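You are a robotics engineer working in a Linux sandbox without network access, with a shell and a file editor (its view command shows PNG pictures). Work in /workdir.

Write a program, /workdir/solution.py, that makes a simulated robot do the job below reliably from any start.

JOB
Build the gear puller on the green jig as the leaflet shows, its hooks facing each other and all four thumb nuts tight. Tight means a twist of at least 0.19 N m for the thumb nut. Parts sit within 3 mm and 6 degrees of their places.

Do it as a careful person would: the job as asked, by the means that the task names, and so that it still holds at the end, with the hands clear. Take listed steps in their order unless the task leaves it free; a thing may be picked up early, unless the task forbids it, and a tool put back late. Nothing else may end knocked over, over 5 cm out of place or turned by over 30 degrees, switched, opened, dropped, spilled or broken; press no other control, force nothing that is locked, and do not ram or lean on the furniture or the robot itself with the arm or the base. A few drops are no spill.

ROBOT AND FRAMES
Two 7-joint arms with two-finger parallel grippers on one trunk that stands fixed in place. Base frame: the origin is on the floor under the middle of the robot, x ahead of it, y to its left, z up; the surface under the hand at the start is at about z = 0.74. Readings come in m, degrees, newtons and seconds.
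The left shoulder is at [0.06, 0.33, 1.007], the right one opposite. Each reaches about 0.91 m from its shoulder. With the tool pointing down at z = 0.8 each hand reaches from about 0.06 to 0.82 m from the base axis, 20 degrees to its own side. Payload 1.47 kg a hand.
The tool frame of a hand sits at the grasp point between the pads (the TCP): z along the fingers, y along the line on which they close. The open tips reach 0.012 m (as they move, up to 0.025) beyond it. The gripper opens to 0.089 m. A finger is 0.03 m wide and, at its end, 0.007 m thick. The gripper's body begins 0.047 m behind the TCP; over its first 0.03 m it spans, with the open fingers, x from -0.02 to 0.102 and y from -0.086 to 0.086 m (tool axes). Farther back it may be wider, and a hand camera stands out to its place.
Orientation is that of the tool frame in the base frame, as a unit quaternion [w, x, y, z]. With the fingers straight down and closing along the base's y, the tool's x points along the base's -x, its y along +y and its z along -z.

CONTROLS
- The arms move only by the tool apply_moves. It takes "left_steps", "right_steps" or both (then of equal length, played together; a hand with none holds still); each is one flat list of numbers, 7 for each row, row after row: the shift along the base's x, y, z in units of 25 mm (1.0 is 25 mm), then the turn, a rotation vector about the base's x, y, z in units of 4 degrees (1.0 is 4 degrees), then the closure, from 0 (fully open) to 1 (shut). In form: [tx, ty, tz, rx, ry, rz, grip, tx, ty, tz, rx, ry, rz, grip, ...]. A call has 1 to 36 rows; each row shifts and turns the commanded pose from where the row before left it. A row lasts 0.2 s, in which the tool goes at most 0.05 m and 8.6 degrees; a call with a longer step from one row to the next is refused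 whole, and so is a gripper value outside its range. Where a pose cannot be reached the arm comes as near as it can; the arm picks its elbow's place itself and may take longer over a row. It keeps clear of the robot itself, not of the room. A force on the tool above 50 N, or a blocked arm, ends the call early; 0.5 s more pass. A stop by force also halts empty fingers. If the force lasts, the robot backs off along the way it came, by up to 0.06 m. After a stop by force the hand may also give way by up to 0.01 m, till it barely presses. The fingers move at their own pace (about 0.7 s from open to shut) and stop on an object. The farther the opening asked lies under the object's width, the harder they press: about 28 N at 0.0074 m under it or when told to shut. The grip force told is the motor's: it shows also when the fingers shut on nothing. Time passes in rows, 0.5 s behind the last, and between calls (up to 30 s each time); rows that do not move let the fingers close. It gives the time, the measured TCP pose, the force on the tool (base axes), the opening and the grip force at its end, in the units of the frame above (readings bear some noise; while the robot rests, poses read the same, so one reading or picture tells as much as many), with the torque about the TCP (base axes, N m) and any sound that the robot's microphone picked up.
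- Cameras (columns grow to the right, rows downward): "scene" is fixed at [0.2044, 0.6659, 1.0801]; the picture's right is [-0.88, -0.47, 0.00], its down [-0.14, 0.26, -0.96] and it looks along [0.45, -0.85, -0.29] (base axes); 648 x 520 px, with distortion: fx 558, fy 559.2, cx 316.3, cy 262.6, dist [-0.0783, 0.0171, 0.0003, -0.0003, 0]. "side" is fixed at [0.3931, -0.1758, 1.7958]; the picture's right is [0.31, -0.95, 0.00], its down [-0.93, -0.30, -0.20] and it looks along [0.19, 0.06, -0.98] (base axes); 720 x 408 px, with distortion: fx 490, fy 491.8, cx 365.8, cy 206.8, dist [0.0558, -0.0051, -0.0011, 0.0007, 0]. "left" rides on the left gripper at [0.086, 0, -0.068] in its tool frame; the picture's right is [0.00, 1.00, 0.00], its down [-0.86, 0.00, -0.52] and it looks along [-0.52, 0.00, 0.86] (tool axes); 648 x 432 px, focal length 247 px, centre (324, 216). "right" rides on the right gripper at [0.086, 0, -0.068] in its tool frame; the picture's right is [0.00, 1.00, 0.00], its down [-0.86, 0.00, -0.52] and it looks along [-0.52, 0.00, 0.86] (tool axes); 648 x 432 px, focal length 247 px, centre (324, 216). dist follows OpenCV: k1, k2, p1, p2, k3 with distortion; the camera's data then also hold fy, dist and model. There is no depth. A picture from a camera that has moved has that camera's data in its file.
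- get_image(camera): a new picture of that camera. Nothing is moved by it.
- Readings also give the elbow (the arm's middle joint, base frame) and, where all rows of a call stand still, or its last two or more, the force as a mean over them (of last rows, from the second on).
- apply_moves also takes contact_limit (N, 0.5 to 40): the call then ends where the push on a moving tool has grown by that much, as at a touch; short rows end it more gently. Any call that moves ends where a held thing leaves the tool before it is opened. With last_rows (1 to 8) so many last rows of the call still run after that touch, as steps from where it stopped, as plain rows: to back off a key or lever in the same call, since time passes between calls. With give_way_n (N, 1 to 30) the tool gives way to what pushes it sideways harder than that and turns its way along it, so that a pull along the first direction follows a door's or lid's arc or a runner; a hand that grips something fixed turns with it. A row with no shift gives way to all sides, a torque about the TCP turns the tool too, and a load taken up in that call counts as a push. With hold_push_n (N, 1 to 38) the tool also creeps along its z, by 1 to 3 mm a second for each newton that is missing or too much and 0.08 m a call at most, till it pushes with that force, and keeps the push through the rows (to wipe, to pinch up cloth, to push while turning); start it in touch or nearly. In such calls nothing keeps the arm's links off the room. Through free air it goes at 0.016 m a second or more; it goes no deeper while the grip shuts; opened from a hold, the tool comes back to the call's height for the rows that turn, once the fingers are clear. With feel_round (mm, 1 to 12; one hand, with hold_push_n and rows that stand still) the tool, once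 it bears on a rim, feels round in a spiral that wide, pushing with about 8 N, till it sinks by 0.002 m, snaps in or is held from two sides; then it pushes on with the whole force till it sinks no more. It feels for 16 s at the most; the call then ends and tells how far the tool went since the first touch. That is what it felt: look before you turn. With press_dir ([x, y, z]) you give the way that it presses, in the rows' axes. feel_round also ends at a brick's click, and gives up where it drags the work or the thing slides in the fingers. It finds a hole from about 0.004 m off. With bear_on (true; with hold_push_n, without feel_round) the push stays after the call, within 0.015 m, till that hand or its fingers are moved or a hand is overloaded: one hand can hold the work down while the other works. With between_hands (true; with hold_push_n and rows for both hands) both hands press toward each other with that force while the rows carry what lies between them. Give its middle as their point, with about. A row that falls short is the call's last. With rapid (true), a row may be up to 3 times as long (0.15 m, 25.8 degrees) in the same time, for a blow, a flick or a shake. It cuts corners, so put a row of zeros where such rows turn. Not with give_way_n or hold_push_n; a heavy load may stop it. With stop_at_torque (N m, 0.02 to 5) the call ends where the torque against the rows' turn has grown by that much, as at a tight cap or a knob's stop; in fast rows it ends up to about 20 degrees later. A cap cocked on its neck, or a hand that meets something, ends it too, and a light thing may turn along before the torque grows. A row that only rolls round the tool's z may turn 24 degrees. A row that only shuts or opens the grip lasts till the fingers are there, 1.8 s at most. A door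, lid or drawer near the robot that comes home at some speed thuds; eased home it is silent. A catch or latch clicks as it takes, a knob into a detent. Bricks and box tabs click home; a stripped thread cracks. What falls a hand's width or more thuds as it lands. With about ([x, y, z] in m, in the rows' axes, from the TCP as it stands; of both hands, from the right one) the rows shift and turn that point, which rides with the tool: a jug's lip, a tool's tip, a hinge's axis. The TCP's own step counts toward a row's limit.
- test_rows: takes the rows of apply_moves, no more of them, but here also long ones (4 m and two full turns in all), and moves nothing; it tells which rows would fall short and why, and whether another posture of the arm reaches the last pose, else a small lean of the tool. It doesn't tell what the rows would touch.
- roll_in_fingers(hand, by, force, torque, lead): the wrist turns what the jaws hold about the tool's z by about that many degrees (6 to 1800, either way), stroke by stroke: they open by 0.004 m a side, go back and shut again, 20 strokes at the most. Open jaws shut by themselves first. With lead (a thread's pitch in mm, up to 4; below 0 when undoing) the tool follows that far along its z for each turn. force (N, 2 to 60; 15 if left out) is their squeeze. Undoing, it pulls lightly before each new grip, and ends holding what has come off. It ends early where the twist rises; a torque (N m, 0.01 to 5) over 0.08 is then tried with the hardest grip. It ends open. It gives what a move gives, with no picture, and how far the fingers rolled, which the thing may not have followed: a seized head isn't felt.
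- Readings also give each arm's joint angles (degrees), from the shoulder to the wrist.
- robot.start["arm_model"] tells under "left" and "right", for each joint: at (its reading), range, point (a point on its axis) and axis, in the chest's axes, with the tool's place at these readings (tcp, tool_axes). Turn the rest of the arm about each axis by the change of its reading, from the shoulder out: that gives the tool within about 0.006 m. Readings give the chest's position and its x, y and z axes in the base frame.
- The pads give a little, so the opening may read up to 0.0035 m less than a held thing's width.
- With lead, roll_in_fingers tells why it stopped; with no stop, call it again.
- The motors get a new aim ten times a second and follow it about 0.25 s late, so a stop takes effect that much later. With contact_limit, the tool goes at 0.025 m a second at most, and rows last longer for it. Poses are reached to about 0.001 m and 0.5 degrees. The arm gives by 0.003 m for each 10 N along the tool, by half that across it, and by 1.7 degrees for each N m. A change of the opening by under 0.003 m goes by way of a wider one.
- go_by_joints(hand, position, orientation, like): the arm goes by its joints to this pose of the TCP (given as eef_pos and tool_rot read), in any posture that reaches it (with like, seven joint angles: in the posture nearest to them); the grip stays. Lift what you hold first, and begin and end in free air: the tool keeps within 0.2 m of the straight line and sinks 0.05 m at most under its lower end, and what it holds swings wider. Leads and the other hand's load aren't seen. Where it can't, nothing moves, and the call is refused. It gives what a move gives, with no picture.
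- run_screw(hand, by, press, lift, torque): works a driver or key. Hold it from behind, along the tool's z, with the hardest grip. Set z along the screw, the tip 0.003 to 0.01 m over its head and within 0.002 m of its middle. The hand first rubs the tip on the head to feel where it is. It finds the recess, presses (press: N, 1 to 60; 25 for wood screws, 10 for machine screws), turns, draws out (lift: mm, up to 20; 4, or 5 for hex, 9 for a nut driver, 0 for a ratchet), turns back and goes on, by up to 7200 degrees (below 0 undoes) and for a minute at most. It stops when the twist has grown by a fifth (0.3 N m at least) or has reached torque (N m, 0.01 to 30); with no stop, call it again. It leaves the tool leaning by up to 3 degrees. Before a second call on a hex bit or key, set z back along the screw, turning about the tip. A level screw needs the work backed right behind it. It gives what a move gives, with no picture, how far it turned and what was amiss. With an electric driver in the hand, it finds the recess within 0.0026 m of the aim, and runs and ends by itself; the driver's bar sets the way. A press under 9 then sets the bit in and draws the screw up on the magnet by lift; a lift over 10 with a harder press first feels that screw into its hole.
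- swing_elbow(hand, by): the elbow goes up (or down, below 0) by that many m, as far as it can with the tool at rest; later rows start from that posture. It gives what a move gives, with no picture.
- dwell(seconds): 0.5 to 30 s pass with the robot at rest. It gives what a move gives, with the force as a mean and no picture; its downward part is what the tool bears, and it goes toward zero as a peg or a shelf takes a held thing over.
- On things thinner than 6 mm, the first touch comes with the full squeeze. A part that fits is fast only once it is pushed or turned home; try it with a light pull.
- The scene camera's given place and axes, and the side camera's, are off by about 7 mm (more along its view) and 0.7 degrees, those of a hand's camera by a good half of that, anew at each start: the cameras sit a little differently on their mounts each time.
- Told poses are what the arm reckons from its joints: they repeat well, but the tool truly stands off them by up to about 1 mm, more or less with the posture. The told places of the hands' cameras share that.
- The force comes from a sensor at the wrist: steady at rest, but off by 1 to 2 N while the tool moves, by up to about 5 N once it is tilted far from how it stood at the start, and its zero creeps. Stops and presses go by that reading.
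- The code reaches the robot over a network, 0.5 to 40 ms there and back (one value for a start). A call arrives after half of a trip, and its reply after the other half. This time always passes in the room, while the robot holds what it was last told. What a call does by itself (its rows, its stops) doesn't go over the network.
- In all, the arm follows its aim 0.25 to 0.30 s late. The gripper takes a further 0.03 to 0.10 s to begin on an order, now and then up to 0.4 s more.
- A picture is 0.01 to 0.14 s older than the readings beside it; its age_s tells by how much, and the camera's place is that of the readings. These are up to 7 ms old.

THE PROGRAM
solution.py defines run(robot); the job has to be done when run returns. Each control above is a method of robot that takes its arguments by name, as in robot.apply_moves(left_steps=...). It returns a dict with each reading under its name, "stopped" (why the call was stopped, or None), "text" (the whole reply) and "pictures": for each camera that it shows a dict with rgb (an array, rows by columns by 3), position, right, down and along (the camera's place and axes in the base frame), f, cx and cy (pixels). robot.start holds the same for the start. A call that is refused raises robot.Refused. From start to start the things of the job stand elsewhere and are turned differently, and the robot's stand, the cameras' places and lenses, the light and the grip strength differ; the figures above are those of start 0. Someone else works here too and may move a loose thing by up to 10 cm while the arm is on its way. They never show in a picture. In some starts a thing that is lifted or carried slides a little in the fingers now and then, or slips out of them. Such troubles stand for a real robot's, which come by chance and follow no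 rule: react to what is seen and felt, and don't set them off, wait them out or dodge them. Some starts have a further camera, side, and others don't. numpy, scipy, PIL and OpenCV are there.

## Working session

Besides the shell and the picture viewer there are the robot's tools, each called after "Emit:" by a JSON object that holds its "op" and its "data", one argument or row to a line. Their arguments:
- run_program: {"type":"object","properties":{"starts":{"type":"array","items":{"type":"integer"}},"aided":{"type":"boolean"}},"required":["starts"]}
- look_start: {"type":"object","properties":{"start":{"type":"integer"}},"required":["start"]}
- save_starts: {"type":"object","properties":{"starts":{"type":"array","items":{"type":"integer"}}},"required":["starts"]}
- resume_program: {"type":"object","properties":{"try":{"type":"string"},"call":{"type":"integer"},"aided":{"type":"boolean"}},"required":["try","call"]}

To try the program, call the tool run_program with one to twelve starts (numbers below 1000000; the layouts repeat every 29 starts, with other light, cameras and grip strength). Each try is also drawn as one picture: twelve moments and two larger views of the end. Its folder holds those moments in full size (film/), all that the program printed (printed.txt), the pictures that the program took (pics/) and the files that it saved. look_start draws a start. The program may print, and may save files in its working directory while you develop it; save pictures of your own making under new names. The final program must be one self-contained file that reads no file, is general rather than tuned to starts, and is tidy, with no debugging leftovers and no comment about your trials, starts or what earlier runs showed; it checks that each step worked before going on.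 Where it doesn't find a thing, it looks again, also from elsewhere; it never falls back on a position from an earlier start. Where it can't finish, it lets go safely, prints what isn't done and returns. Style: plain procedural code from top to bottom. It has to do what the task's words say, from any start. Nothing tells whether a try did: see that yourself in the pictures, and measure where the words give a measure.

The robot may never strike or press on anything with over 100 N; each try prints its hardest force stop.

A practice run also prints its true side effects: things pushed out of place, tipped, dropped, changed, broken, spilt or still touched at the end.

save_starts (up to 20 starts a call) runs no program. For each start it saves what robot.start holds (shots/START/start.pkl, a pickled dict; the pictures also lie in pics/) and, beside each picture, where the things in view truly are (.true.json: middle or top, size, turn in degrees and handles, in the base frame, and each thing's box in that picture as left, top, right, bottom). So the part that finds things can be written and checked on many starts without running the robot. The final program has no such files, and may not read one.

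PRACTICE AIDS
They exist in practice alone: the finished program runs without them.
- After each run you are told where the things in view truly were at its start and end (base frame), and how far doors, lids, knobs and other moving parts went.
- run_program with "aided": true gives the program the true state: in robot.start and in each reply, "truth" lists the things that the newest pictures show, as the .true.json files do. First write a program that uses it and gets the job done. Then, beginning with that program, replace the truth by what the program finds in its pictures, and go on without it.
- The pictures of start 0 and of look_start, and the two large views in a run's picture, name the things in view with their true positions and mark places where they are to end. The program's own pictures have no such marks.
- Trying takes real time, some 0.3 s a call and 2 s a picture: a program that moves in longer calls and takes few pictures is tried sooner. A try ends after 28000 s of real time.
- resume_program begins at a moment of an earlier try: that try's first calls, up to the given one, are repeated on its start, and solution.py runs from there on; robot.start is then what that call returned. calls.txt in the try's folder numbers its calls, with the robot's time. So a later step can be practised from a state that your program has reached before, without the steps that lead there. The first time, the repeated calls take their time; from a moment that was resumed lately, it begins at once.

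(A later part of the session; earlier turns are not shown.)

```bash
cd /workdir && cat src/e_arm.py src/f_plan.py
```

```text
# ---------------------------------------------------------------- moving the arms

HANDS = ("right", "left")
SIDE, OTHER_HAND = {"left": 1, "right": -1}, {"left": "right", "right": "left"}
SHOULDER = {"left": np.array([0.06, 0.33, 1.007]), "right": np.array([0.06, -0.33, 1.007])}
UPPER_ARM, FOREARM, HAND_LENGTH, WRIST_OFFSET = 0.2977, 0.3512, 0.247, 0.076
BODY_POINTS = np.array(list(product((-45, 115), (-45, 45), (-48, -100)))) * MM


def pointing(side, tilt=0.0, lean=0.0):
    """A tool that points down, its camera towards the azimuth side, its fingers tilted that way and leaning across."""
    return pose(turn=(0, 0, side)) @ pose(turn=(0, -tilt, 0)) @ pose(turn=(180 + lean, 0, 0))


def reach(hand, tools):
    """For tool poses: the arm's length that is to spare (m) and the roll of the wrist (degrees)."""
    way, x, z = tools[..., :3, 3] - SHOULDER[hand], tools[..., :3, 0], tools[..., :3, 2]
    out = unit(way - (way * z).sum(axis=-1, keepdims=True) * z)
    spare = UPPER_ARM + FOREARM - np.linalg.norm(way - HAND_LENGTH * z - WRIST_OFFSET * out, axis=-1)
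    return spare, np.degrees(np.arctan2((np.cross(out, x) * z).sum(axis=-1), (out * x).sum(axis=-1)))


def posture(hand, tool):
    """The joint angles that reach a pose with the elbow up and the hand in the plane of the arm."""
    way, z = tool[:3, 3] - SHOULDER[hand], tool[:3, 2]
    out = unit(way - (way @ z) * z)
    normal, wrist = np.cross(out, z), way - HAND_LENGTH * z - WRIST_OFFSET * out
    span = min(length(wrist), UPPER_ARM + FOREARM - 1e-6)
    rise = np.degrees(np.arccos((UPPER_ARM ** 2 + span ** 2 - FOREARM ** 2) / (2 * UPPER_ARM * span))) + 10.16
    fall = np.degrees(np.arccos((FOREARM ** 2 + span ** 2 - UPPER_ARM ** 2) / (2 * FOREARM * span))) + 12.75
    upper, fore = (apply(pose(turn=-angle * normal), unit(wrist)) for angle in (rise, -fall))
    axes = Rotation.from_matrix(np.column_stack([np.cross(normal, upper), normal, upper]))
    first, second, third = axes.as_euler("ZYZ", degrees=True)
    if abs(third) > 90:
        first, second, third = wrapped(first + 180), -second, wrapped(third + 180)
    bend = np.degrees(np.arctan2(np.cross(fore, z) @ normal, fore @ z))
    sign = -SIDE[hand]
    return np.array([sign * first, second, sign * third, rise + fall, 0, bend, sign * reach(hand, tool)[1]])


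def tool_of(job, hand):
    w, x, y, z = job["reading"][hand + "_tool_rot"]
    return pose(job["reading"][hand + "_eef_pos"], Rotation.from_quat([x, y, z, w]).as_rotvec(degrees=True))


def opening_of(job, hand):
    return job["reading"][hand + "_opening"]


def send(job, hand, poses, **options):
    """Leads the arm's aim through the poses, one to a row. Gives why the arm stopped early, or None."""
    for first in range(0, len(poses), 36):
        steps = []
        for target in poses[first:first + 36]:
            aim, job["aim"][hand] = job["aim"][hand], target
            steps += [*(target - aim)[:3, 3] / 0.025, *turn_between(aim, target) / 4, job["grip"][hand]]
        job["reading"] = job["robot"].apply_moves(**{hand + "_steps": np.round(steps, 6).tolist()}, **options)
        log_reply(job, hand, "rows %d %s" % (len(steps) // 7, options or ""))  #DBG
        stopped = job["reading"]["stopped"] or ("out of reach" if "out of reach" in job["reading"]["text"] else None)
        if stopped:
            job["aim"][hand] = tool_of(job, hand)
            return stopped
    return None


def way_between(hand, start, end, step):
    """Poses on the straight line to the end, turning the way that keeps the wrist within its range."""
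    def split(tool):
        swing = Rotation.align_vectors([tool[:3, 2]], [-UP])[0].as_rotvec(degrees=True)
        side = azimuth(pose(turn=-swing)[:3, :3] @ tool[:3, 0])
        return np.r_[tool[:3, 3], swing, wrapped(side - azimuth(tool[:3, 3] - SHOULDER[hand]))]

    def poses_at(shares):
        return [pose(row[:3], row[3:6]) @ pointing(row[6] + azimuth(row[:3] - SHOULDER[hand]))
                for row in first + np.outer(shares, last - first)]

    first, last, shares = split(start), split(end), np.linspace(0, 1, 25)
    poses = poses_at(shares)
    rows = np.cumsum([0] + [max(length((b - a)[:3, 3]) / step, length(turn_between(a, b)) / 7.5) for a, b in zip(poses, poses[1:])])
    return poses_at(np.interp(np.linspace(0, rows[-1], int(rows[-1]) + 2)[1:], rows, shares))


def glide(job, hand, *targets, step=0.03):
    """Moves through free air. What the tool misses its target by is partly made up for in the next move."""
    poses = [job["aim"][hand]]
    for target in targets:
        poses += way_between(hand, poses[-1], target, step)
    stopped = send(job, hand, poses[1:])
    aim, tool = job["aim"][hand], tool_of(job, hand)
    miss, turn = (tool - aim)[:3, 3], turn_between(aim, tool)
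    log(job, "   . miss", hand[0], miss / MM, turn, "spare", reach(hand, aim)[0] / MM)  #DBG
    share = 1.0 if length(miss) > 2 * MM or length(turn) > 1.5 else 0.25
    job["aim"][hand] = shifted(pose(aim[:3, 3], turn * share) @ pose(-aim[:3, 3]) @ aim, miss * share)
    return stopped


def move(job, hand, *targets, step=0.03):
    """Moves through the targets; stuck on the way, the arm goes up and over by its joints. Gives whether it got there."""
    stopped = glide(job, hand, *targets, step=step)
    if stopped and "left the tool" not in stopped:
        log(job, "STUCK", stopped, job["reading"]["text"][-300:].replace("\n", " "))  #DBG
        glide(job, hand, risen(hand, job["aim"][hand], 0.05), drawn_in(job, hand, job["aim"][hand], 0.93))
        straighten_arm(job, hand, drawn_in(job, hand, targets[-1], 0.93))
        stopped = glide(job, hand, risen(hand, targets[-1], 0.04), targets[-1])
    return not stopped


def lower(job, hand, target, step, limit):
    """Goes straight down to the target, or until the tool meets something. Gives how high above it the tool ends."""
    height = (job["aim"][hand] - target)[2, 3]
    if length(turn_between(job["aim"][hand], target)) > 3 or length((job["aim"][hand] - target)[:2, 3]) > 0.005:
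        glide(job, hand, raised(target, height))
    poses = [raised(target, rise) for rise in np.linspace(height, 0, int(abs(height) / step) + 2)[1:]]
    if send(job, hand, poses, contact_limit=limit):
        job["aim"][hand] = raised(target, (tool_of(job, hand) - target)[2, 3])
    return (tool_of(job, hand) - target)[2, 3]


def risen(hand, tool, by):
    """The tool straight above its place: by so much, or as far as the arm reaches."""
    while by > 0 and reach(hand, raised(tool, by))[0] < 0.002:
        by -= 0.002
    return raised(tool, max(by, 0.0))


def lift(job, hand, by):
    glide(job, hand, risen(hand, job["aim"][hand], by), step=0.012)


def set_opening(job, hand, opening):
    job["grip"][hand] = float(np.clip(1 - opening / WIDE_OPEN, 0, 1))


def work_fingers(job, hand, opening):
    set_opening(job, hand, opening)
    send(job, hand, [job["aim"][hand]])


def straighten_arm(job, hand, tool):
    """Goes to a pose in free air by the joints, into the plain posture, if the arm can."""
    x, y, z, w = Rotation.from_matrix(tool[:3, :3]).as_quat().tolist()
    try:
        job["reading"] = job["robot"].go_by_joints(hand=hand, position=tool[:3, 3].tolist(), orientation=[w, x, y, z],
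                                                   like=posture(hand, tool).tolist())
        job["aim"][hand] = tool_of(job, hand) if job["reading"]["stopped"] else tool
        log_reply(job, hand, "joints")  #DBG
    except job["robot"].Refused:
        log(job, "REFUSED joints", show(tool))  #DBG
        glide(job, hand, tool)


def parking(hand):
    return shifted(pointing(30 * SIDE[hand]), (0.36, 0.50 * SIDE[hand], 1.05))


def is_parked(job, hand):
    return length((job["aim"][hand] - parking(hand))[:3, 3]) < 0.02


def drawn_in(job, hand, tool, height):
    """The tool at this height or above, drawn towards its shoulder until it is in easy reach and clear of the leaflet."""
    tool = raised(tool, max(0.0, height - tool[2, 3]))
    back = unit((SHOULDER[hand] - tool[:3, 3]) * [1, 1, 0]) * 0.005
    for _ in range(80):
        ahead, _, up = apply(inverse(job["leaflet"]) @ tool, BODY_POINTS).T
        if reach(hand, tool)[0] > 0.004 and (ahead < up / LEAFLET_SLOPE - 0.025).all():
            break
        tool = shifted(tool, back)
    return tool


def crossing(job, hand, target, height):
    """The poses by which the tool goes up, over everything on the table, and to above the target."""
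    start = job["aim"][hand]
    if length((target - start)[:2, 3]) < 0.012 and length(turn_between(start, target)) < 12:
        return []
    ends = [risen(hand, tool, min(height - tool[2, 3], 0.06)) for tool in (start, target)]
    return [ends[0], drawn_in(job, hand, start, height), drawn_in(job, hand, target, height), ends[1]]


def park(job, hand):
    return is_parked(job, hand) or move(job, hand, *crossing(job, hand, parking(hand), 0.95)[:2], parking(hand), step=0.045)


def travel(job, hand, target):
    """Takes the empty hand to a pose, with the other hand out of the way. Gives whether it got there."""
    way = crossing(job, hand, target, 0.89)
    if not park(job, OTHER_HAND[hand]) or (way and not move(job, hand, *way[:3], step=0.045)):
        return False
    if way and np.abs(job["reading"][hand + "_joint angles"] - posture(hand, way[2])).max() > 15:
        straighten_arm(job, hand, way[2])
    return move(job, hand, *way[3:], target)


def take_picture(job, hand):
    shot = job["robot"].get_image(camera=hand)
    job["truth"] = shot.get("truth")  #DBG
    shot = shot["pictures"][hand]
    picture = {"rgb": shot["rgb"], "smooth": cv2.GaussianBlur(shot["rgb"].astype(np.float32), (0, 0), 0.6),
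               "f": shot["f"], "centre": np.array([shot["cx"], shot["cy"]]) - 0.5,
               "tool": tool_of(job, hand), "opening": opening_of(job, hand), "leaflet": job["leaflet"]}
    set_mount(picture, job["mount"][hand])
    log_picture(job, hand, picture)  #DBG
    return picture


# ---------------------------------------------------------------- choosing grasps

MAP_CORNER, MAP_SIZE = np.array([0.1, -0.75]), (1000, 1500)
MARGINS = (1, 2, 4)
SYMMETRY = {"bolt": 60, "nut": 15, "strap": 180}


def everything(job):
    return [job["jig"]] + job["fixtures"] + job["seated"] + job["loose"]


def box_points(x, y, z, spacing):
    """Points over the faces of a box that is given by its three ranges in mm."""
    axes = [np.linspace(low, high, int(np.ceil(abs(high - low) / spacing)) + 1) for low, high in (x, y, z)]
    points = np.stack(np.meshgrid(*axes), axis=-1).reshape(-1, 3)
    return points[(points == [x[0], y[0], z[0]]).any(axis=1) | (points == [x[1], y[1], z[1]]).any(axis=1)] * MM


@lru_cache(None)
def gripper_points(opening, width):
    """Points over a gripper that stands at this opening, with its tips as far out as they come on a part of this width."""
    pad, tip = opening / 2 / MM, tip_reach(width) / MM
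    finger = np.vstack([box_points((-15.5, 15.5), (pad, pad + 7), (tip - 36, tip), 7),
                        box_points((-8, 8), (pad + 8, pad + 14.5), (tip - 36, tip - 14), 9),
                        box_points((-17, 17), (pad, pad + 34), (-50, tip - 44), 18)])
    return np.vstack([finger, finger * [1, -1, 1], box_points((-42, 112), (-45, 45), (-100, -48), 30)])


def relief(job):
    """Maps in mm cells of how high things stand, grown sideways by each of the margins."""
    heights = np.full(MAP_SIZE, TABLE - MM, np.float32)
    tops = [apply(thing["pose"], piece) for thing in everything(job) for piece in SHAPES[thing["kind"]]["pieces"]]
    for rise in np.arange(0, 0.3, 0.005):
        band = oblong(rise / LEAFLET_SLOPE - 0.009, 0.16, -LEAFLET_WIDTH / 2 - 0.007, LEAFLET_WIDTH / 2 + 0.007)
        tops.append(apply(job["leaflet"], at_height(band, rise + 0.005)))
    for top in sorted(tops, key=lambda corners: corners[:, 2].max()):
        cells = ((top[:, :2] - MAP_CORNER) / MM * 16)[:, ::-1].astype(np.int32)
        cv2.fillConvexPoly(heights, cv2.convexHull(cells), float(top[:, 2].max()), shift=4)
    return [cv2.dilate(heights, cv2.getStructuringElement(cv2.MORPH_ELLIPSE, (2 * m + 1, 2 * m + 1))) for m in MARGINS]


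def crowding(maps, tool, points):
    """The cost of how near the points of a tool come to things: 0 with room to spare, infinite in collision."""
    points = apply(tool, points)
    cells = tuple(np.clip(((points[:, :2] - MAP_CORNER) / MM).round().astype(int), 0, np.array(MAP_SIZE) - 1).T)
    for heights, cost in zip(maps[::-1], (0, 4, 14)):
        if (points[:, 2] > heights[cells]).all():
            return cost
    return np.inf


def grasps_at(use, site, sides, width, touch, lows, tilts, slides=(0,), leans=(0,), cost=0.0):
    """Grasps round a site of a part (all in mm and degrees, in the part's frame).

    Their use is to "seat" the part, to "turn" it over, or only to "move" it to a better place. The pads should
    cover the patch touch = (half its length, lowest z, highest z). A low is the height of the lowest fingertip;
    a slide moves the fingers towards the camera's side.
    """
    half, bottom, top = touch
    patch = np.array([[x, 0, z] for x in np.linspace(-half, half, 7) for z in np.linspace(bottom, top, 7)])
    tip, grasps = tip_reach(width * MM) / MM, []
    corners = prism(oblong(-15.5, 15.5, -width / 2 - 7, width / 2 + 7), tip, tip)
    for low, tilt, slide, lean in product(lows, tilts, slides, leans):
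        tool = shifted(pointing(0, tilt, lean), (slide, 0, (bottom + top) / 2))
        tool = shifted(tool, tool[:3, 2] * (low - apply(tool, corners)[:, 2].min()) / tool[2, 2])
        x, _, z = apply(inverse(tool), patch).T
        covered = ((np.abs(x) < 15) & (z < tip - 0.3) & (z > tip - 36)).mean()
        if covered > 0.12:
            tool[:3, 3] *= MM
            price = cost + 0.25 * abs(tilt) + 2.0 * abs(lean) + 0.4 * abs(slide) + 15 * (1 - covered)
            grasps += [{"tool": flat(site[0] * MM, site[1] * MM, 0, side) @ tool, "width": width * MM, "cost": price,
                        "low": low * MM, "side": side, "use": "move" if lean else use} for side in sides]
    return grasps


ALL_ROUND, LENGTHWISE, CROSSWISE = range(0, 360, 15), (0, 180), (90, 270)
LEANS = (0, 4, -4, 8, -8, 16, -16, 24, -24)
LEG_GRASPS = [grasp for use, x, width, cost in (("seat", -41, 15, 0), ("seat", -34, 15.5, 2), ("turn", -24, 16, 8),
                                                ("seat", -52, 14, 4), ("move", -63, 13, 12)) for side in LENGTHWISE
              for grasp in grasps_at(use, (x, 0), [side], width, (14, 1, 15), (2, 12.6), range(0, 43, 6), (0,), LEANS, cost + side / 60)]
EDGEWISE_LEG_GRASPS = [grasp for use, x in (("turn", -24), ("move", -41), ("move", -60))
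                       for grasp in grasps_at(use, (x, 0), LENGTHWISE, 16, (14, 3, 16), (2,), range(0, 43, 6), (0,), LEANS[:5])]
GRASPS = {
    "bolt": grasps_at("seat", (0, 0), ALL_ROUND, 8, (0, 24, 37), (21,), (0, 6, 12), (0, 5, -5))
    + grasps_at("seat", (0, 0), ALL_ROUND, 8, (0, 22, 37), (16,), range(18, 43, 6), (0, 5, -5))
    + grasps_at("move", (0, 0), ALL_ROUND, 8, (0, 22, 37), (16,), (48, 54), (0, -6)),
    "nut": grasps_at("seat", (0, 0), ALL_ROUND, 23.5, (0, 4.5, 14.5), (3.5,), (0,))
    + grasps_at("seat", (0, 0), ALL_ROUND, 23.5, (0, 4.5, 14.5), (2.5,), (12,), cost=45)
    + grasps_at("move", (0, 0), ALL_ROUND, 23.5, (0, 4.5, 14.5), (1.5,), range(0, 49, 6), (0, 5, 9, -5, -9)),
    "strap": grasps_at("seat", (0, 0), LENGTHWISE, 20, (14, 0.7, 3.3), (0.2,), (0, 2, 4))
    + [grasp for x, low in product((10, -10, 20, -20, 30, -30), (0.2, -3))
       for grasp in grasps_at("move", (x, 0), LENGTHWISE, 20, (14, 0.7, 3.3), (low,), (0, 3), cost=abs(x) / 3 + low)]
    + grasps_at("move", (0, 0), CROSSWISE, 75, (4, -2, 6), (-4, -8, -12), range(0, 49, 6), (0, 6), cost=10)
    + grasps_at("move", (0, 0), CROSSWISE, 75, (4, -2, 6), (0.2,), range(0, 37, 6), (0, 6, 11), cost=25)
    + [grasp for x in (0, 18, -18)
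       for grasp in grasps_at("move", (x, 0), LENGTHWISE, 20, (14, 0.7, 3.3), (0.2,), (8, 14, 20, 26), (0, 6), cost=50)],
    "yoke": grasps_at("seat", (0, 0), LENGTHWISE, 84, (3, 1, 15), (1.5,), range(0, 43, 6), (0, 6))
    + [grasp for x, side in product((31, -31), LENGTHWISE)
       for grasp in grasps_at("move", (x, 0), [side], 11, (14, 7, 9), (1.5,), range(0, 37, 6), (0,), LEANS[:7], 10)]
    + [grasp for y, side in ((-23, 90), (-28, 90), (23, 270), (28, 270))
       for grasp in grasps_at("move", (0, y), [side], 22.5, (14, 1, 15), (2,), range(0, 49, 6), (0,), LEANS[:5], abs(y) - 15)],
    "left leg": LEG_GRASPS,
    "right leg": LEG_GRASPS,
    "hook-up leg": EDGEWISE_LEG_GRASPS,
    "hook-down leg": EDGEWISE_LEG_GRASPS,
    "lying bolt": grasps_at("turn", (6, 0), [0], 8, (10, 4.5, 5.5), (1,), [-32], [-9.5])
    + grasps_at("move", (4, 0), LENGTHWISE, 8, (12, 4.5, 5.5), (1,), range(0, 43, 6), (0,), LEANS[:7])
    + grasps_at("move", (0, 0), CROSSWISE, 39.3, (3, 3, 7), (1,), range(0, 31, 6), (0, 6, 11, -6, -11), cost=15),
    "lying nut": grasps_at("turn", (0, 0), [0], 23.5, (5, 11, 12), (1,), [-32], [2])
    + grasps_at("move", (0, 0), LENGTHWISE, 23.5, (5, 11, 12), (2, 5), range(0, 43, 6), (0,), LEANS + (32, -32)),
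    "upturned nut": grasps_at("turn", (0, 0), ALL_ROUND, 16.1, (0, 12, 15), (11.8,), [0])
    + grasps_at("move", (0, 0), ALL_ROUND, 23.5, (0, 0.5, 10.5), (1.5,), range(0, 43, 6), (0, 5, -5)),
}

# Grasps for tight places, in which only a corner of each pad gets hold of a part: its sites, sides, width, patch and lows.
PINCHES = {
    "strap": [([(x, 0) for x in (0, 10, -10, 20, -20)], (0, 180), 20, (4, 0.7, 3.3), (0.2, -3)),
              ([(27.5, 0), (-27.5, 0)], ALL_ROUND, 20, (0, 0.7, 3.3), (0.2, -3)),
              ([(0, 0)], (80, 90, 100, 260, 270, 280), 75, (0, 0.7, 3.3), (0.2, -3))],
    "nut": [([(0, 0)], ALL_ROUND, 23.5, (0, 4.5, 14.5), (3, 7, 10.5))],
    "upturned nut": [([(0, 0)], ALL_ROUND, 23.5, (0, 0.5, 10.5), (2, 7)), ([(0, 0)], ALL_ROUND, 16.1, (0, 12, 15), (11.8,))],
    "lying nut": [([(0, 0)], (0, 180), 23.5, (4, 10, 13), (3, 8)), ([(-2, 0)], (75, 90, 105, 255, 270, 285), 15, (3, 6, 17), (4, 12))],
}
for kind, pinches in PINCHES.items():
    GRASPS[kind] += [grasp for sites, *rest in pinches for site in sites
                     for grasp in grasps_at("move", site, *rest, (-15, 0, 15, 30, 45), (0, 7, -7, 13, -13), (0, 6, -6), 70)]
TAKING_OVER = {"leg": grasps_at("move", (-62, 0), LENGTHWISE, 14, (14, 1, 15), (-2,), [0]),
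               "nut": grasps_at("move", (0, 0), LENGTHWISE, 23.5, (0, 4.5, 14.5), (6.5,), [0])}
MEETING_PLACE = (0.45, 0, 0.92)


def tool_cost(maps, hand, tool, points):
    """The cost of working at this tool pose, from the arm's reach and the room round the fingers."""
    spare, roll = reach(hand, np.array([tool, raised(tool, 0.055)]))
    wrist = apply(tool, (0, 0, -HAND_LENGTH))
    across = -SIDE[hand] * azimuth(wrist - SHOULDER[hand])
    if spare.min() < 0.002 or spare.max() > 0.36 or np.abs(roll).max() > 162 or wrist[0] < 0.22 or across > 56:
        return np.inf
    return crowding(maps, tool, points) + max(0.0, 0.012 - spare.min()) * 300 + abs(roll[0]) / 90 + max(0.0, across - 42) * 1.5


def best_gap(maps, hand, tool, width):
    """The cost of a tool pose with the fingers apart for a part of this width, and the opening that suits it."""
    wide, narrow = (min(width + more, WIDE_OPEN) for more in (0.012, 0.005))
    cost = tool_cost(maps, hand, tool, gripper_points(wide, width))
    if cost < 4:
        return cost, wide
    return min((cost, wide), (tool_cost(maps, hand, tool, gripper_points(narrow, width)) + 3, narrow))


def best_seating(maps, hand, kind, seat, held, width):
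    """The cheapest of the like ways to put a held part on its seat: cost, the part's pose, opening to let go."""
    ways = []
    for turn in range(0, 360, SYMMETRY.get(kind, 360)):
        place = seat @ flat(0, 0, 0, turn)
        cost, opening = best_gap(maps, hand, place @ inverse(held), width)
        ways.append((cost, turn, place, opening))
    cost, _, place, opening = min(ways, key=lambda way: way[:2])
    return cost, place, opening


def meeting(hand, held, kind):
    """The poses of the giving and the taking tool at which a part, held as this kind, can change hands. Or None."""
    centred = pose(-middle_of(kind, pose()))
    for yaw, roll, grasp in product(LENGTHWISE, (45, -45, 90, -90), TAKING_OVER[family(kind)]):
        place = flat(*MEETING_PLACE, yaw) @ pose(turn=(roll, 0, 0)) @ centred
        tools = place @ inverse(held), place @ grasp["tool"]
        if all(tool[0, 0] > 0.5 and tool[2, 2] < 0.15 and tool[1, 2] * side < -0.5 for tool, side in zip(tools, (SIDE[hand], -SIDE[hand]))):
            return tools
    return None


def grasp_prices(job, maps, kind, step):
    """The costs, by (hand, number of grasp), of the grasps that seat a part for a step, or turn it the way that is wanted."""
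    prices, wanted, seat = {}, step["kind"], job["jig"]["pose"] @ step["seat"]
    for hand, (number, grasp) in product(HANDS, enumerate(GRASPS[kind])):
        if grasp["use"] == ("seat" if kind == wanted else "turn"):
            held, cost = inverse(grasp["tool"]), 0
            if kind == wanted:
                cost = best_seating(maps, hand, kind, seat, held, grasp["width"])[0]
            elif family(kind) == "leg" and not meeting(hand, held @ LIES[kind] @ inverse(LIES[wanted]), wanted):
                cost = np.inf
            if cost < np.inf:
                prices[hand, number] = cost + grasp["cost"]
    return prices


def best_grasp(maps, part, prices):
    """The cheapest grasp on a part, given their prices. Grasps like those that have failed on it cost more."""
    best, grasps = {"cost": np.inf}, GRASPS[part["kind"]]
    for (hand, number), price in sorted(prices.items(), key=lambda item: item[1]):
        if price >= best["cost"]:
            break
        grasp = grasps[number]
        tool = part["pose"] @ grasp["tool"]
        cost, opening = best_gap(maps, hand, tool, grasp["width"])
        cost += 12 * sum(length(turn_between(tool, failed)) < 10 for failed in part.get("failed", []))
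        if price + cost < best["cost"]:
            best = {"cost": price + cost, "hand": hand, "grasp": grasp, "opening": opening, "part": part}
    return best


def plan_fetch(job, parts, step, only_move=False):
    """Which of these like parts to take for a step and how: directly if that is good, or else by way of the table."""
    maps, kind = relief(job), parts[0]["kind"]
    direct = {key: price + 3 * is_parked(job, key[0]) for key, price in grasp_prices(job, maps, kind, step).items()}
    by_table = {(hand, number): grasp["cost"] + 25 + min(direct.values(), default=0) + 3 * is_parked(job, hand)
                for hand, (number, grasp) in product(HANDS, enumerate(GRASPS[kind]))}
    plans = []
    for part in parts:
        plan = best_grasp(maps, part, by_table)
        plans.append({**plan, "direct": False, "cost": plan["cost"] + 10 * part.get("moves", 0)})
        if part["pose"][2, 3] in FLOORS and not only_move:
            plans.append({**best_grasp(maps, part, direct), "direct": True})
    return {**min(plans, key=lambda plan: plan["cost"]), "step": step}


def tool_to_leave(hold, place):
    """The tool's pose that leaves a held part at a place on the table, a little above it if the fingers reach lower."""
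    tool = place @ inverse(hold["held"])
    return raised(tool, max(0.0, TABLE + 0.2 * MM - apply(tool, gripper_points(hold["width"], hold["width"]))[:, 2].min()))


def plan_put_down(job, hold, step):
    """A free place on the table where a held part can be left and then taken well, and the opening to let go of it."""
    part, hand, jig = hold["part"], hold["hand"], job["jig"]["pose"]
    maps, corners = relief(job), SHAPES[part["kind"]]["corners"]
    prices = grasp_prices(job, maps, part["kind"], step)
    taken = np.vstack([points_of(thing) for thing in everything(job)])[:, :2]
    middle = middle_of(part["kind"], pose()) * [1, 1, 0]
    room = np.linalg.norm(corners[:, :2] - middle[:2], axis=1).max() + 0.04
    spots = [jig[:2, 3] + (x, y) for x in np.arange(-0.24, 0.05, 0.02) for y in np.arange(-0.28, 0.29, 0.02) if max(-x, abs(y)) > 0.11]
    spots.sort(key=lambda spot: max(0.0, room - np.linalg.norm(taken - spot, axis=1).min()) * 10 + length(spot - jig[:2, 3]))
    best = (np.inf, part["pose"], hold["width"] + 0.005)
    for rank, (x, y) in enumerate(spots[:200:4]):
        if best[0] < 2 * rank + min(prices.values(), default=0) + 4:
            break
        for yaw in range(0, 360, 30):
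            place = flat(x, y, TABLE, yaw) @ pose(-middle)
            cost, opening = best_gap(maps, hand, tool_to_leave(hold, place), hold["width"])
            cost += 2 * rank + length(turn_between(job["aim"][hand] @ hold["held"], place)) / 90
            if cost < best[0]:
                cost += min(best_grasp(maps, {"kind": part["kind"], "pose": place}, prices)["cost"], 200)
                best = min(best, (cost, place, opening), key=lambda item: item[0])
    return best[1:]
```

```bash
cd /workdir && cat src/g_stock.py src/h_handle.py
```

```text
# ---------------------------------------------------------------- taking stock

NEEDED = {"yoke": 1, "leg": 2, "nut": 4, "strap": 4, "bolt": 4}
LEAST_SCORE = {"yoke": 0.45, "leg": 0.45, "nut": 0.48, "strap": 0.42, "bolt": 0.4}
FIRST_SPOTS = np.array([(0.42, 0.33), (0.58, 0.33), (0.74, 0.33), (0.74, 0.11), (0.58, 0.11), (0.42, 0.11)])
OTHER_SPOTS = np.array([(0.35, 0.22), (0.5, 0.4), (0.66, 0.4), (0.84, 0.38), (0.84, 0.2), (0.66, 0.22), (0.5, 0.22),
                        (0.35, 0.04), (0.5, 0.04), (0.66, 0.04), (0.8, 0.04)])
NEAR_SPOTS = [[(-0.07, 0), (0.03, 0.06), (0.03, -0.06)], [(-0.12, 0.07), (-0.12, -0.07), (-0.02, 0), (0.1, 0)]]


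def look_over(job, hand, spots, height):
    """Pictures of each of the spots from above, with the fingers wide open."""
    pictures = []
    for x, y in spots:
        eye = np.clip(x, 0.42, 0.74)
        tool = pointing(0, 28 + np.degrees(np.arctan2(x - eye, height - TABLE)))
        set_opening(job, hand, WIDE_OPEN)
        travel(job, hand, drawn_in(job, hand, shifted(tool, (eye, y, height) - apply(tool, MOUNT[:3, 3])), 0))
        pictures.append(take_picture(job, hand))
    return pictures


def look_near(job, place, spots):
    return look_over(job, "left" if place[1] > 0 else "right", place + np.array(spots), 0.97)


def look_all_over(job, spots, height):
    return [picture for hand in HANDS for picture in look_over(job, hand, spots * [1, SIDE[hand]], height)]


def survey(job):
    """Looks over the whole table with both hands, and learns how their cameras sit."""
    pictures = []
    for hand in HANDS:
        straighten_arm(job, hand, parking(hand))
    for hand in HANDS:
        own = look_over(job, hand, FIRST_SPOTS * [1, SIDE[hand]], 1.02)
        job["mount"][hand], found = camera_mount(own)
        log(job, "mount", hand, found, (inverse(MOUNT) @ job["mount"][hand])[:3, 3] / MM)  #DBG
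        for picture in own:
            set_mount(picture, job["mount"][hand])
        pictures += own
    return pictures


def place_of(thing):
    return middle_of(thing["kind"], thing["pose"])


def points_of(thing):
    return apply(thing["pose"], SHAPES[thing["kind"]]["points"][::3])


def depths(points, things):
    """How deep each point lies in the table or in one of the things; below 0, how far outside it is."""
    solids = [solid @ inverse(thing["pose"]) for thing in things for solid in SHAPES[thing["kind"]]["solids"]]
    return np.max([TABLE - points[:, 2]] + [-(points @ solid[:, :3].T + solid[:, 3]).max(axis=1) for solid in solids], axis=0)


def coincides(thing, others):
    """Whether much of a thing's upper half lies in or on the others."""
    points = points_of(thing)
    return (depths(points[points[:, 2] >= np.median(points[:, 2])], others) > -1.5 * MM).mean() > 0.3


def is_double(thing, other):
    """Whether a thing is only a like one that is known, taken to be at another height."""
    gaps = cdist(points_of(thing)[:, :2], points_of(other)[:, :2]).min(axis=1)
    return (family(thing["kind"]) == family(other["kind"]) and (gaps < 3.5 * MM).mean() > 0.75
            and abs(place_of(thing) - place_of(other))[2] < 0.016)


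def lacking(job, kind):
    return NEEDED[family(kind)] - sum(family(part["kind"]) == family(kind) for part in job["seated"] + job["loose"])


def is_plausible(job, thing):
    """Whether something that looks like a part rests on what is there, and is neither a known thing nor inside one."""
    depth = depths(points_of(thing), everything(job))
    rests = depth.max() > -5 * MM or (thing["pose"][2, 3] == RAIL_TOP and not job["fixtures"])
    pierced = family(thing["kind"]) == "bolt" and depths(points_of(job["jig"]), [thing]).max() > 2.2 * MM
    known = coincides(thing, everything(job)) or any(is_double(thing, other) for other in everything(job))
    return rests and (depth > 3 * MM).mean() < 0.15 and not pierced and not known


def add_parts(job, things, margin):
    """Adds the best of these things to the loose parts, as far as such parts are lacking and they score well by this margin."""
    def merit(thing):
        doubts = sum(other["kind"] == thing["kind"] and coincides(thing, [other]) for other in job["mistakes"])
        return thing["score"] - 0.08 * doubts - LEAST_SCORE[family(thing["kind"])]

    for thing in sorted(things, key=merit, reverse=True):
        if lacking(job, thing["kind"]) and merit(thing) > margin and is_plausible(job, thing):
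            job["loose"].append(thing)
            log(job, "found", thing["kind"], thing["score"], show(thing["pose"]))  #DBG
        elif thing["score"] > 0.42 and job["reading"]["clock"] > 80 and not coincides(thing, job["seated"] + job["loose"]):  #DBG
            log(job, "   not", thing["kind"], thing["score"], show(thing["pose"]), is_plausible(job, thing))  #DBG


def work_place(job, near=None):
    """The window of the table round the jig where its parts may be, or the part of that near a place."""
    x, y, _ = job["jig"]["pose"][:3, 3]
    low, high = np.array([0.23, y - 0.475]), np.array([x + 0.38, y + 0.47])
    if near is not None:
        low, high = np.maximum(low, np.minimum(near, high) - 0.17), np.minimum(high, np.maximum(near, low) + 0.17)
    return low[0], high[0], low[1], high[1]


def forget(job, part):
    job["loose"] = [other for other in job["loose"] if other is not part]


def forget_moved(job, pictures, middle):
    """Forgets the loose parts round a place that the pictures don't show where they were."""
    for part in [part for part in job["loose"] if length(place_of(part)[:2] - middle) < 0.12]:
        views = best_views(pictures, place_of(part))
        if views and all(fit_thing([view], part["kind"], part["pose"])[1] < 0.36 for view in views):
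            log(job, "GONE", part["kind"], show(part["pose"]))  #DBG
            forget(job, part)


def look_for(job, near=None):
    """Searches for the lacking parts, however they lie: near a place first, then all over the table.

    Something that looks only a little like a part is taken for it when nothing better has turned up.
    """
    rounds, things = [(None, FIRST_SPOTS, 1.02, 0.03), (None, OTHER_SPOTS, 0.97, -0.03)], []
    if near is not None:
        rounds[:0] = [(near, spots, None, margin) for spots, margin in zip(NEAR_SPOTS, (0.1, 0.05))]
    for middle, spots, height, margin in rounds:
        if not any(lacking(job, name) for name in NEEDED):
            return
        log(job, "LOOK", "ALL OVER" if middle is None else "NEAR", [name for name in NEEDED if lacking(job, name)], middle)  #DBG
        if middle is None:
            pictures = look_all_over(job, spots, height)
        else:
            pictures = look_near(job, middle, spots)
            forget_moved(job, pictures, middle)
        for kind in [kind for kind in LIES if lacking(job, kind)]:
            things += search(pictures, work_place(job, middle), kind, 12, earlier=job["earlier"] if kind in FALLEN else [])
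        add_parts(job, things, margin)


def note_rest(job):
    """Takes note of the straps' rest, from the straps that lie on it."""
    straps = np.array([part["pose"][:3, 3] for part in job["loose"] if part["kind"] == "strap" and part["pose"][2, 3] == RAIL_TOP])
    if len(straps) > 1:
        along = np.linalg.svd(straps - straps.mean(axis=0))[2][0]
        job["fixtures"] = [{"kind": "rest", "pose": flat(*straps.mean(axis=0)[:2], TABLE, azimuth(along))}]


def find_jig(pictures):
    jigs = [jig for jig in search(pictures, (0.3, 0.9, -0.45, 0.45), "jig", 2, JIG_TOP) if jig["score"] > 0.45]
    return max(jigs, key=lambda jig: jig["score"], default=None)


def take_stock(job):
    """Finds the jig, the leaflet, the parts and the straps' rest. Gives whether the jig is there."""
    pictures = survey(job)
    job["jig"] = find_jig(pictures)
    if not job["jig"]:
        pictures += look_all_over(job, OTHER_SPOTS, 1.02)
        job["jig"] = find_jig(pictures)
    if not job["jig"]:
        return False
    job["leaflet"] = leaflet_foot(pictures, job["jig"]["pose"])
    log(job, "jig", job["jig"]["score"], show(job["jig"]["pose"]), "leaflet", show(job["leaflet"]))  #DBG
    for picture in pictures:
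        picture["leaflet"] = job["leaflet"]
    for name, count in NEEDED.items():
        kinds, floor = [kind for kind in LIES if family(kind) == name and kind not in FALLEN], RAIL_TOP if name == "strap" else TABLE
        add_parts(job, [thing for kind in kinds for thing in search(pictures, work_place(job), kind, 3 * count + 2, floor)], 0.05)
        note_rest(job)
    look_for(job)
    note_rest(job)
    job["earlier"] = pictures
    return True


# ---------------------------------------------------------------- picking up, turning over and putting down

def neighbours(job, thing):
    return [(SHAPES[other["kind"]], other["pose"]) for other in everything(job)
            if other is not thing and length(place_of(other) - place_of(thing)) < 0.15]


def check_place(job, picture, part):
    """Fits a loose part anew. Gives whether it lies as was thought; if it isn't there at all, it is searched for."""
    old, others = dict(part), neighbours(job, part)
    fits = [(*fit_thing([picture], kind, old["pose"] @ flat(0, 0, 0, more), (7, 4, 2, 1.5), others), kind)
            for kind in LIES if family(kind) == family(old["kind"]) for more in LOOKS[kind].get("close", [0])]
    bonus = {kind: looks.get("favour", 0) - looks.get("handicap", 0) + 0.05 * (kind == old["kind"]) for kind, looks in LOOKS.items()}
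    place, found, kind = max(fits, key=lambda item: item[1] + bonus[item[2]])
    log(job, "check", kind, found, [round(float(item[1]), 2) for item in fits], show(place), "was", old["kind"], show(old["pose"]), view=(kind, place))  #DBG
    if found < (0.27 if family(kind) == "bolt" else 0.34):
        forget(job, part)
        job["mistakes"].append(part)
        look_for(job, place_of(part)[:2])
        return False
    if looks_reversed(picture, kind, place):
        log(job, "REVERSED")  #DBG
        part["kind"], part["pose"] = other_way(kind, place)
        return False
    part.update(kind=kind, pose=place)
    return kind == old["kind"] and length(place_of(part) - place_of(old)) < 4 * MM


def is_held(job, hold):
    return job["grip"][hold["hand"]] == 1 and opening_of(job, hold["hand"]) > hold["width"] - 5 * MM


def has_slid(job, picture, hold):
    """Looks whether the held part has slid or turned between the pads, and if so takes note of its new pose."""
    pads, kind = pose((0, 0, tip_reach(hold["width"]) - 0.006)), hold["part"]["kind"]

    def fit_from(start, spread, spans):
        def moved(values):
            return pads @ pose(start[:3] + values[:3], start[3:] + values[3:]) @ inverse(pads) @ hold["held"]

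        term = (picture, SHAPES[kind], lambda v: inverse(picture["mount"]) @ moved(v), [picture["fingers"]])
        values, found, _ = fit([term], spread, spans)
        return moved(values), found[0]

    _, before = fit_from(np.zeros(6), (0.3 * MM, 0.2 * MM, 0.3 * MM, 0.4, 0.4, 0.4), (2, 1.5))
    held, found = max((fit_from(np.array([0, 0, drop * MM, 0, pitch, 0]), (3 * MM, 0.4 * MM, 3 * MM, 2, 6, 2), (7, 4, 2, 1.5))
                       for drop, pitch in product((0, 6), (0, 12, -12))), key=lambda item: item[1])
    shown = visible_edges(picture, SHAPES[kind], inverse(picture["mount"]) @ held, [picture["fingers"]])
    new, old = (to_pixels(picture, apply(inverse(picture["mount"]) @ frame, SHAPES[kind]["points"][shown])) for frame in (held, hold["held"]))
    shift = np.percentile(np.linalg.norm(new - old, axis=1), 75) if len(shown) else 0
    slid = shift > 4 and found > max(0.33, before * (2 if kind in ("bolt", "nut") else 1.35))
    log(job, "SLID" if slid else "held", kind, before, found, shift, show(held), "was", show(hold["held"]), "op", opening_of(job, hold["hand"]) / MM, view=(kind, picture["tool"] @ held))  #DBG
    if slid:
        hold["held"] = held
    return slid


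def let_go(job, hand, opening, rise=0.04):
    work_fingers(job, hand, opening)
    lift(job, hand, rise)


def grip_at(job, hand, tool, grasp):
    """Lowers the open fingers to a grasp, feeling for the floor if they have to come near it, and shuts them.

    From a wide opening they shut fully only once they have met the part, so that a miss sweeps nothing along.
    """
    feel_floor, width = 0 < grasp["low"] < MM, grasp["width"]
    if lower(job, hand, raised(tool, 0.004 * feel_floor), 0.005, 5) > 2 * MM:
        return False
    if feel_floor:
        floor = lower(job, hand, raised(tool, -0.005), 0.0007, 2) - 0.005
        log(job, "touch", floor / MM)  #DBG
        send(job, hand, [raised(tool, np.clip(floor, -0.002, 0.002) + 0.0008)])
    for opening in [width - 0.008, 0] if width > 0.03 else [0]:
        work_fingers(job, hand, opening)
        if not -2.5 * MM < opening_of(job, hand) - width < (2.5 if grasp["use"] == "seat" else 5) * MM:
            return False
    return True


def way_out(job, part, tool, width):
    """The sideways steps that take a gripped part out from under whatever lies over it."""
    def is_free(shift, rises):
        return depths(np.vstack([points + shift + UP * rise * MM for rise in rises]), everything(job)).max() < 1.5 * MM

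    maps, points, ways = relief(job), points_of(part), at_height(arc(0.003), 0)
    for count in range(10):
        ways = [way for way in ways if is_free(way * count, [1])
                and crowding(maps, shifted(tool, way * count + UP * MM), gripper_points(width, width)) < np.inf]
        for way in ways:
            if is_free(way * count, range(4, 30, 4)):
                return [way * (step + 1) + UP * MM for step in range(count)]
    return []


def pick(job, plan):
    """Takes a part as planned and lifts it. Gives the hold, or None if the fingers didn't get it."""
    part, hand, grasp = plan["part"], plan["hand"], plan["grasp"]
    planned, hover = part["pose"] @ grasp["tool"], max(0.04, TABLE + 0.056 - part["pose"][2, 3] - max(grasp["low"], 0))
    log(job, "PICK", part["kind"], hand, plan["direct"], plan["cost"], show(planned), plan["opening"], grasp["low"])  #DBG
    set_opening(job, hand, max(plan["opening"], 0.06))
    if not travel(job, hand, raised(planned, hover)):
        part.setdefault("failed", []).append(planned)
        return None
    if not check_place(job, take_picture(job, hand), part):
        return None
    tool = part["pose"] @ grasp["tool"]
    if part["kind"] == "bolt":
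        tool = swung(tool, part["pose"][:3, 3], turn_between(tool, planned)[2])
    work_fingers(job, hand, plan["opening"])
    if not grip_at(job, hand, tool, grasp):
        log(job, "MISSED", opening_of(job, hand))  #DBG
        let_go(job, hand, plan["opening"], hover)
        part.setdefault("failed", []).append(planned)
        return None
    forget(job, part)
    x, _, z = (inverse(tool_of(job, hand)) @ tool)[:3, 3]
    sag = 2 * length((apply(tool, (0, 0, tip_reach(grasp["width"]) - 0.008)) - place_of(part))[:2])
    log(job, "   out", len(way_out(job, part, tool, grasp["width"])))  #DBG
    send(job, hand, [shifted(job["aim"][hand], shift) for shift in way_out(job, part, tool, grasp["width"])], contact_limit=6)
    lift(job, hand, hover)
    return {"part": dict(part), "hand": hand, "width": grasp["width"], "sag": sag,
            "held": pose((x, 0, z)) @ inverse(tool) @ part["pose"]}


def carry(job, hold, target):
    """Takes a held part over everything on the table until the tool is at the target. Gives whether it got there."""
    hand, corners = hold["hand"], SHAPES[hold["part"]["kind"]]["corners"]
    hanging = max(tool[2, 3] - apply(tool @ hold["held"], corners)[:, 2].min() for tool in (job["aim"][hand], target))
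    way = crossing(job, hand, target, TABLE + 0.06 + hanging + hold["sag"])
    return is_held(job, hold) and move(job, hand, *way, target) and is_held(job, hold)


def put_down(job, hold, step):
    """Leaves a held part on the table where it is easy to take again. Gives whether it got there."""
    hand, part = hold["hand"], hold["part"]
    place, opening = plan_put_down(job, hold, step)
    tool = tool_to_leave(hold, place)
    log(job, "PUT DOWN", part["kind"], show(place), show(tool))  #DBG
    if not carry(job, hold, risen(hand, tool, 0.03 + hold["sag"])):
        return False
    if lower(job, hand, raised(tool, 0.006), 0.004, 6) < 2 * MM and is_held(job, hold):
        lower(job, hand, raised(tool, -0.005), 0.001, 3)
    log(job, "touch", (tool_of(job, hand) - tool)[2, 3] / MM)  #DBG
    let_go(job, hand, opening)
    job["loose"].append({"kind": part["kind"], "pose": place, "moves": part.get("moves", 0) + 1})
    return True


def hand_over(job, hold, held, wanted):
    """Turns a part over by passing it to the other hand. If that hand misses it, the hold stays as it was."""
    giver, taker, tools = hold["hand"], OTHER_HAND[hold["hand"]], meeting(hold["hand"], held, wanted)
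    if not tools or not carry(job, hold, tools[0]):
        return
    back, width = pose((0, 0, -0.06)), TAKING_OVER[family(wanted)][0]["width"]
    set_opening(job, taker, width + 0.018)
    if move(job, taker, tools[1] @ back) and not glide(job, taker, tools[1], step=0.01):
        work_fingers(job, taker, 0)
        log(job, "TAKEN", opening_of(job, taker))  #DBG
        if abs(opening_of(job, taker) - width) < 4 * MM:
            hold.update(hand=taker, width=width, held=inverse(tools[1]) @ tools[0] @ held)
            hold["part"]["kind"] = wanted
    free = OTHER_HAND[hold["hand"]]
    work_fingers(job, free, width + 0.018)
    glide(job, free, job["aim"][free] @ back, step=0.015)
    park(job, free)


def turn_over(job, hold, wanted, grasp):
    """Gets a held part the right way up: a lying one just by the way it is put down, any other with both hands."""
    kind = hold["part"]["kind"]
    held = hold["held"] @ flat(0, 0, 0, grasp["side"] * (kind == "upturned nut")) @ LIES[kind] @ inverse(LIES[wanted])
    if kind.startswith("lying"):
        hold["held"], hold["part"]["kind"] = held, wanted
    else:
        hand_over(job, hold, held, wanted)
```

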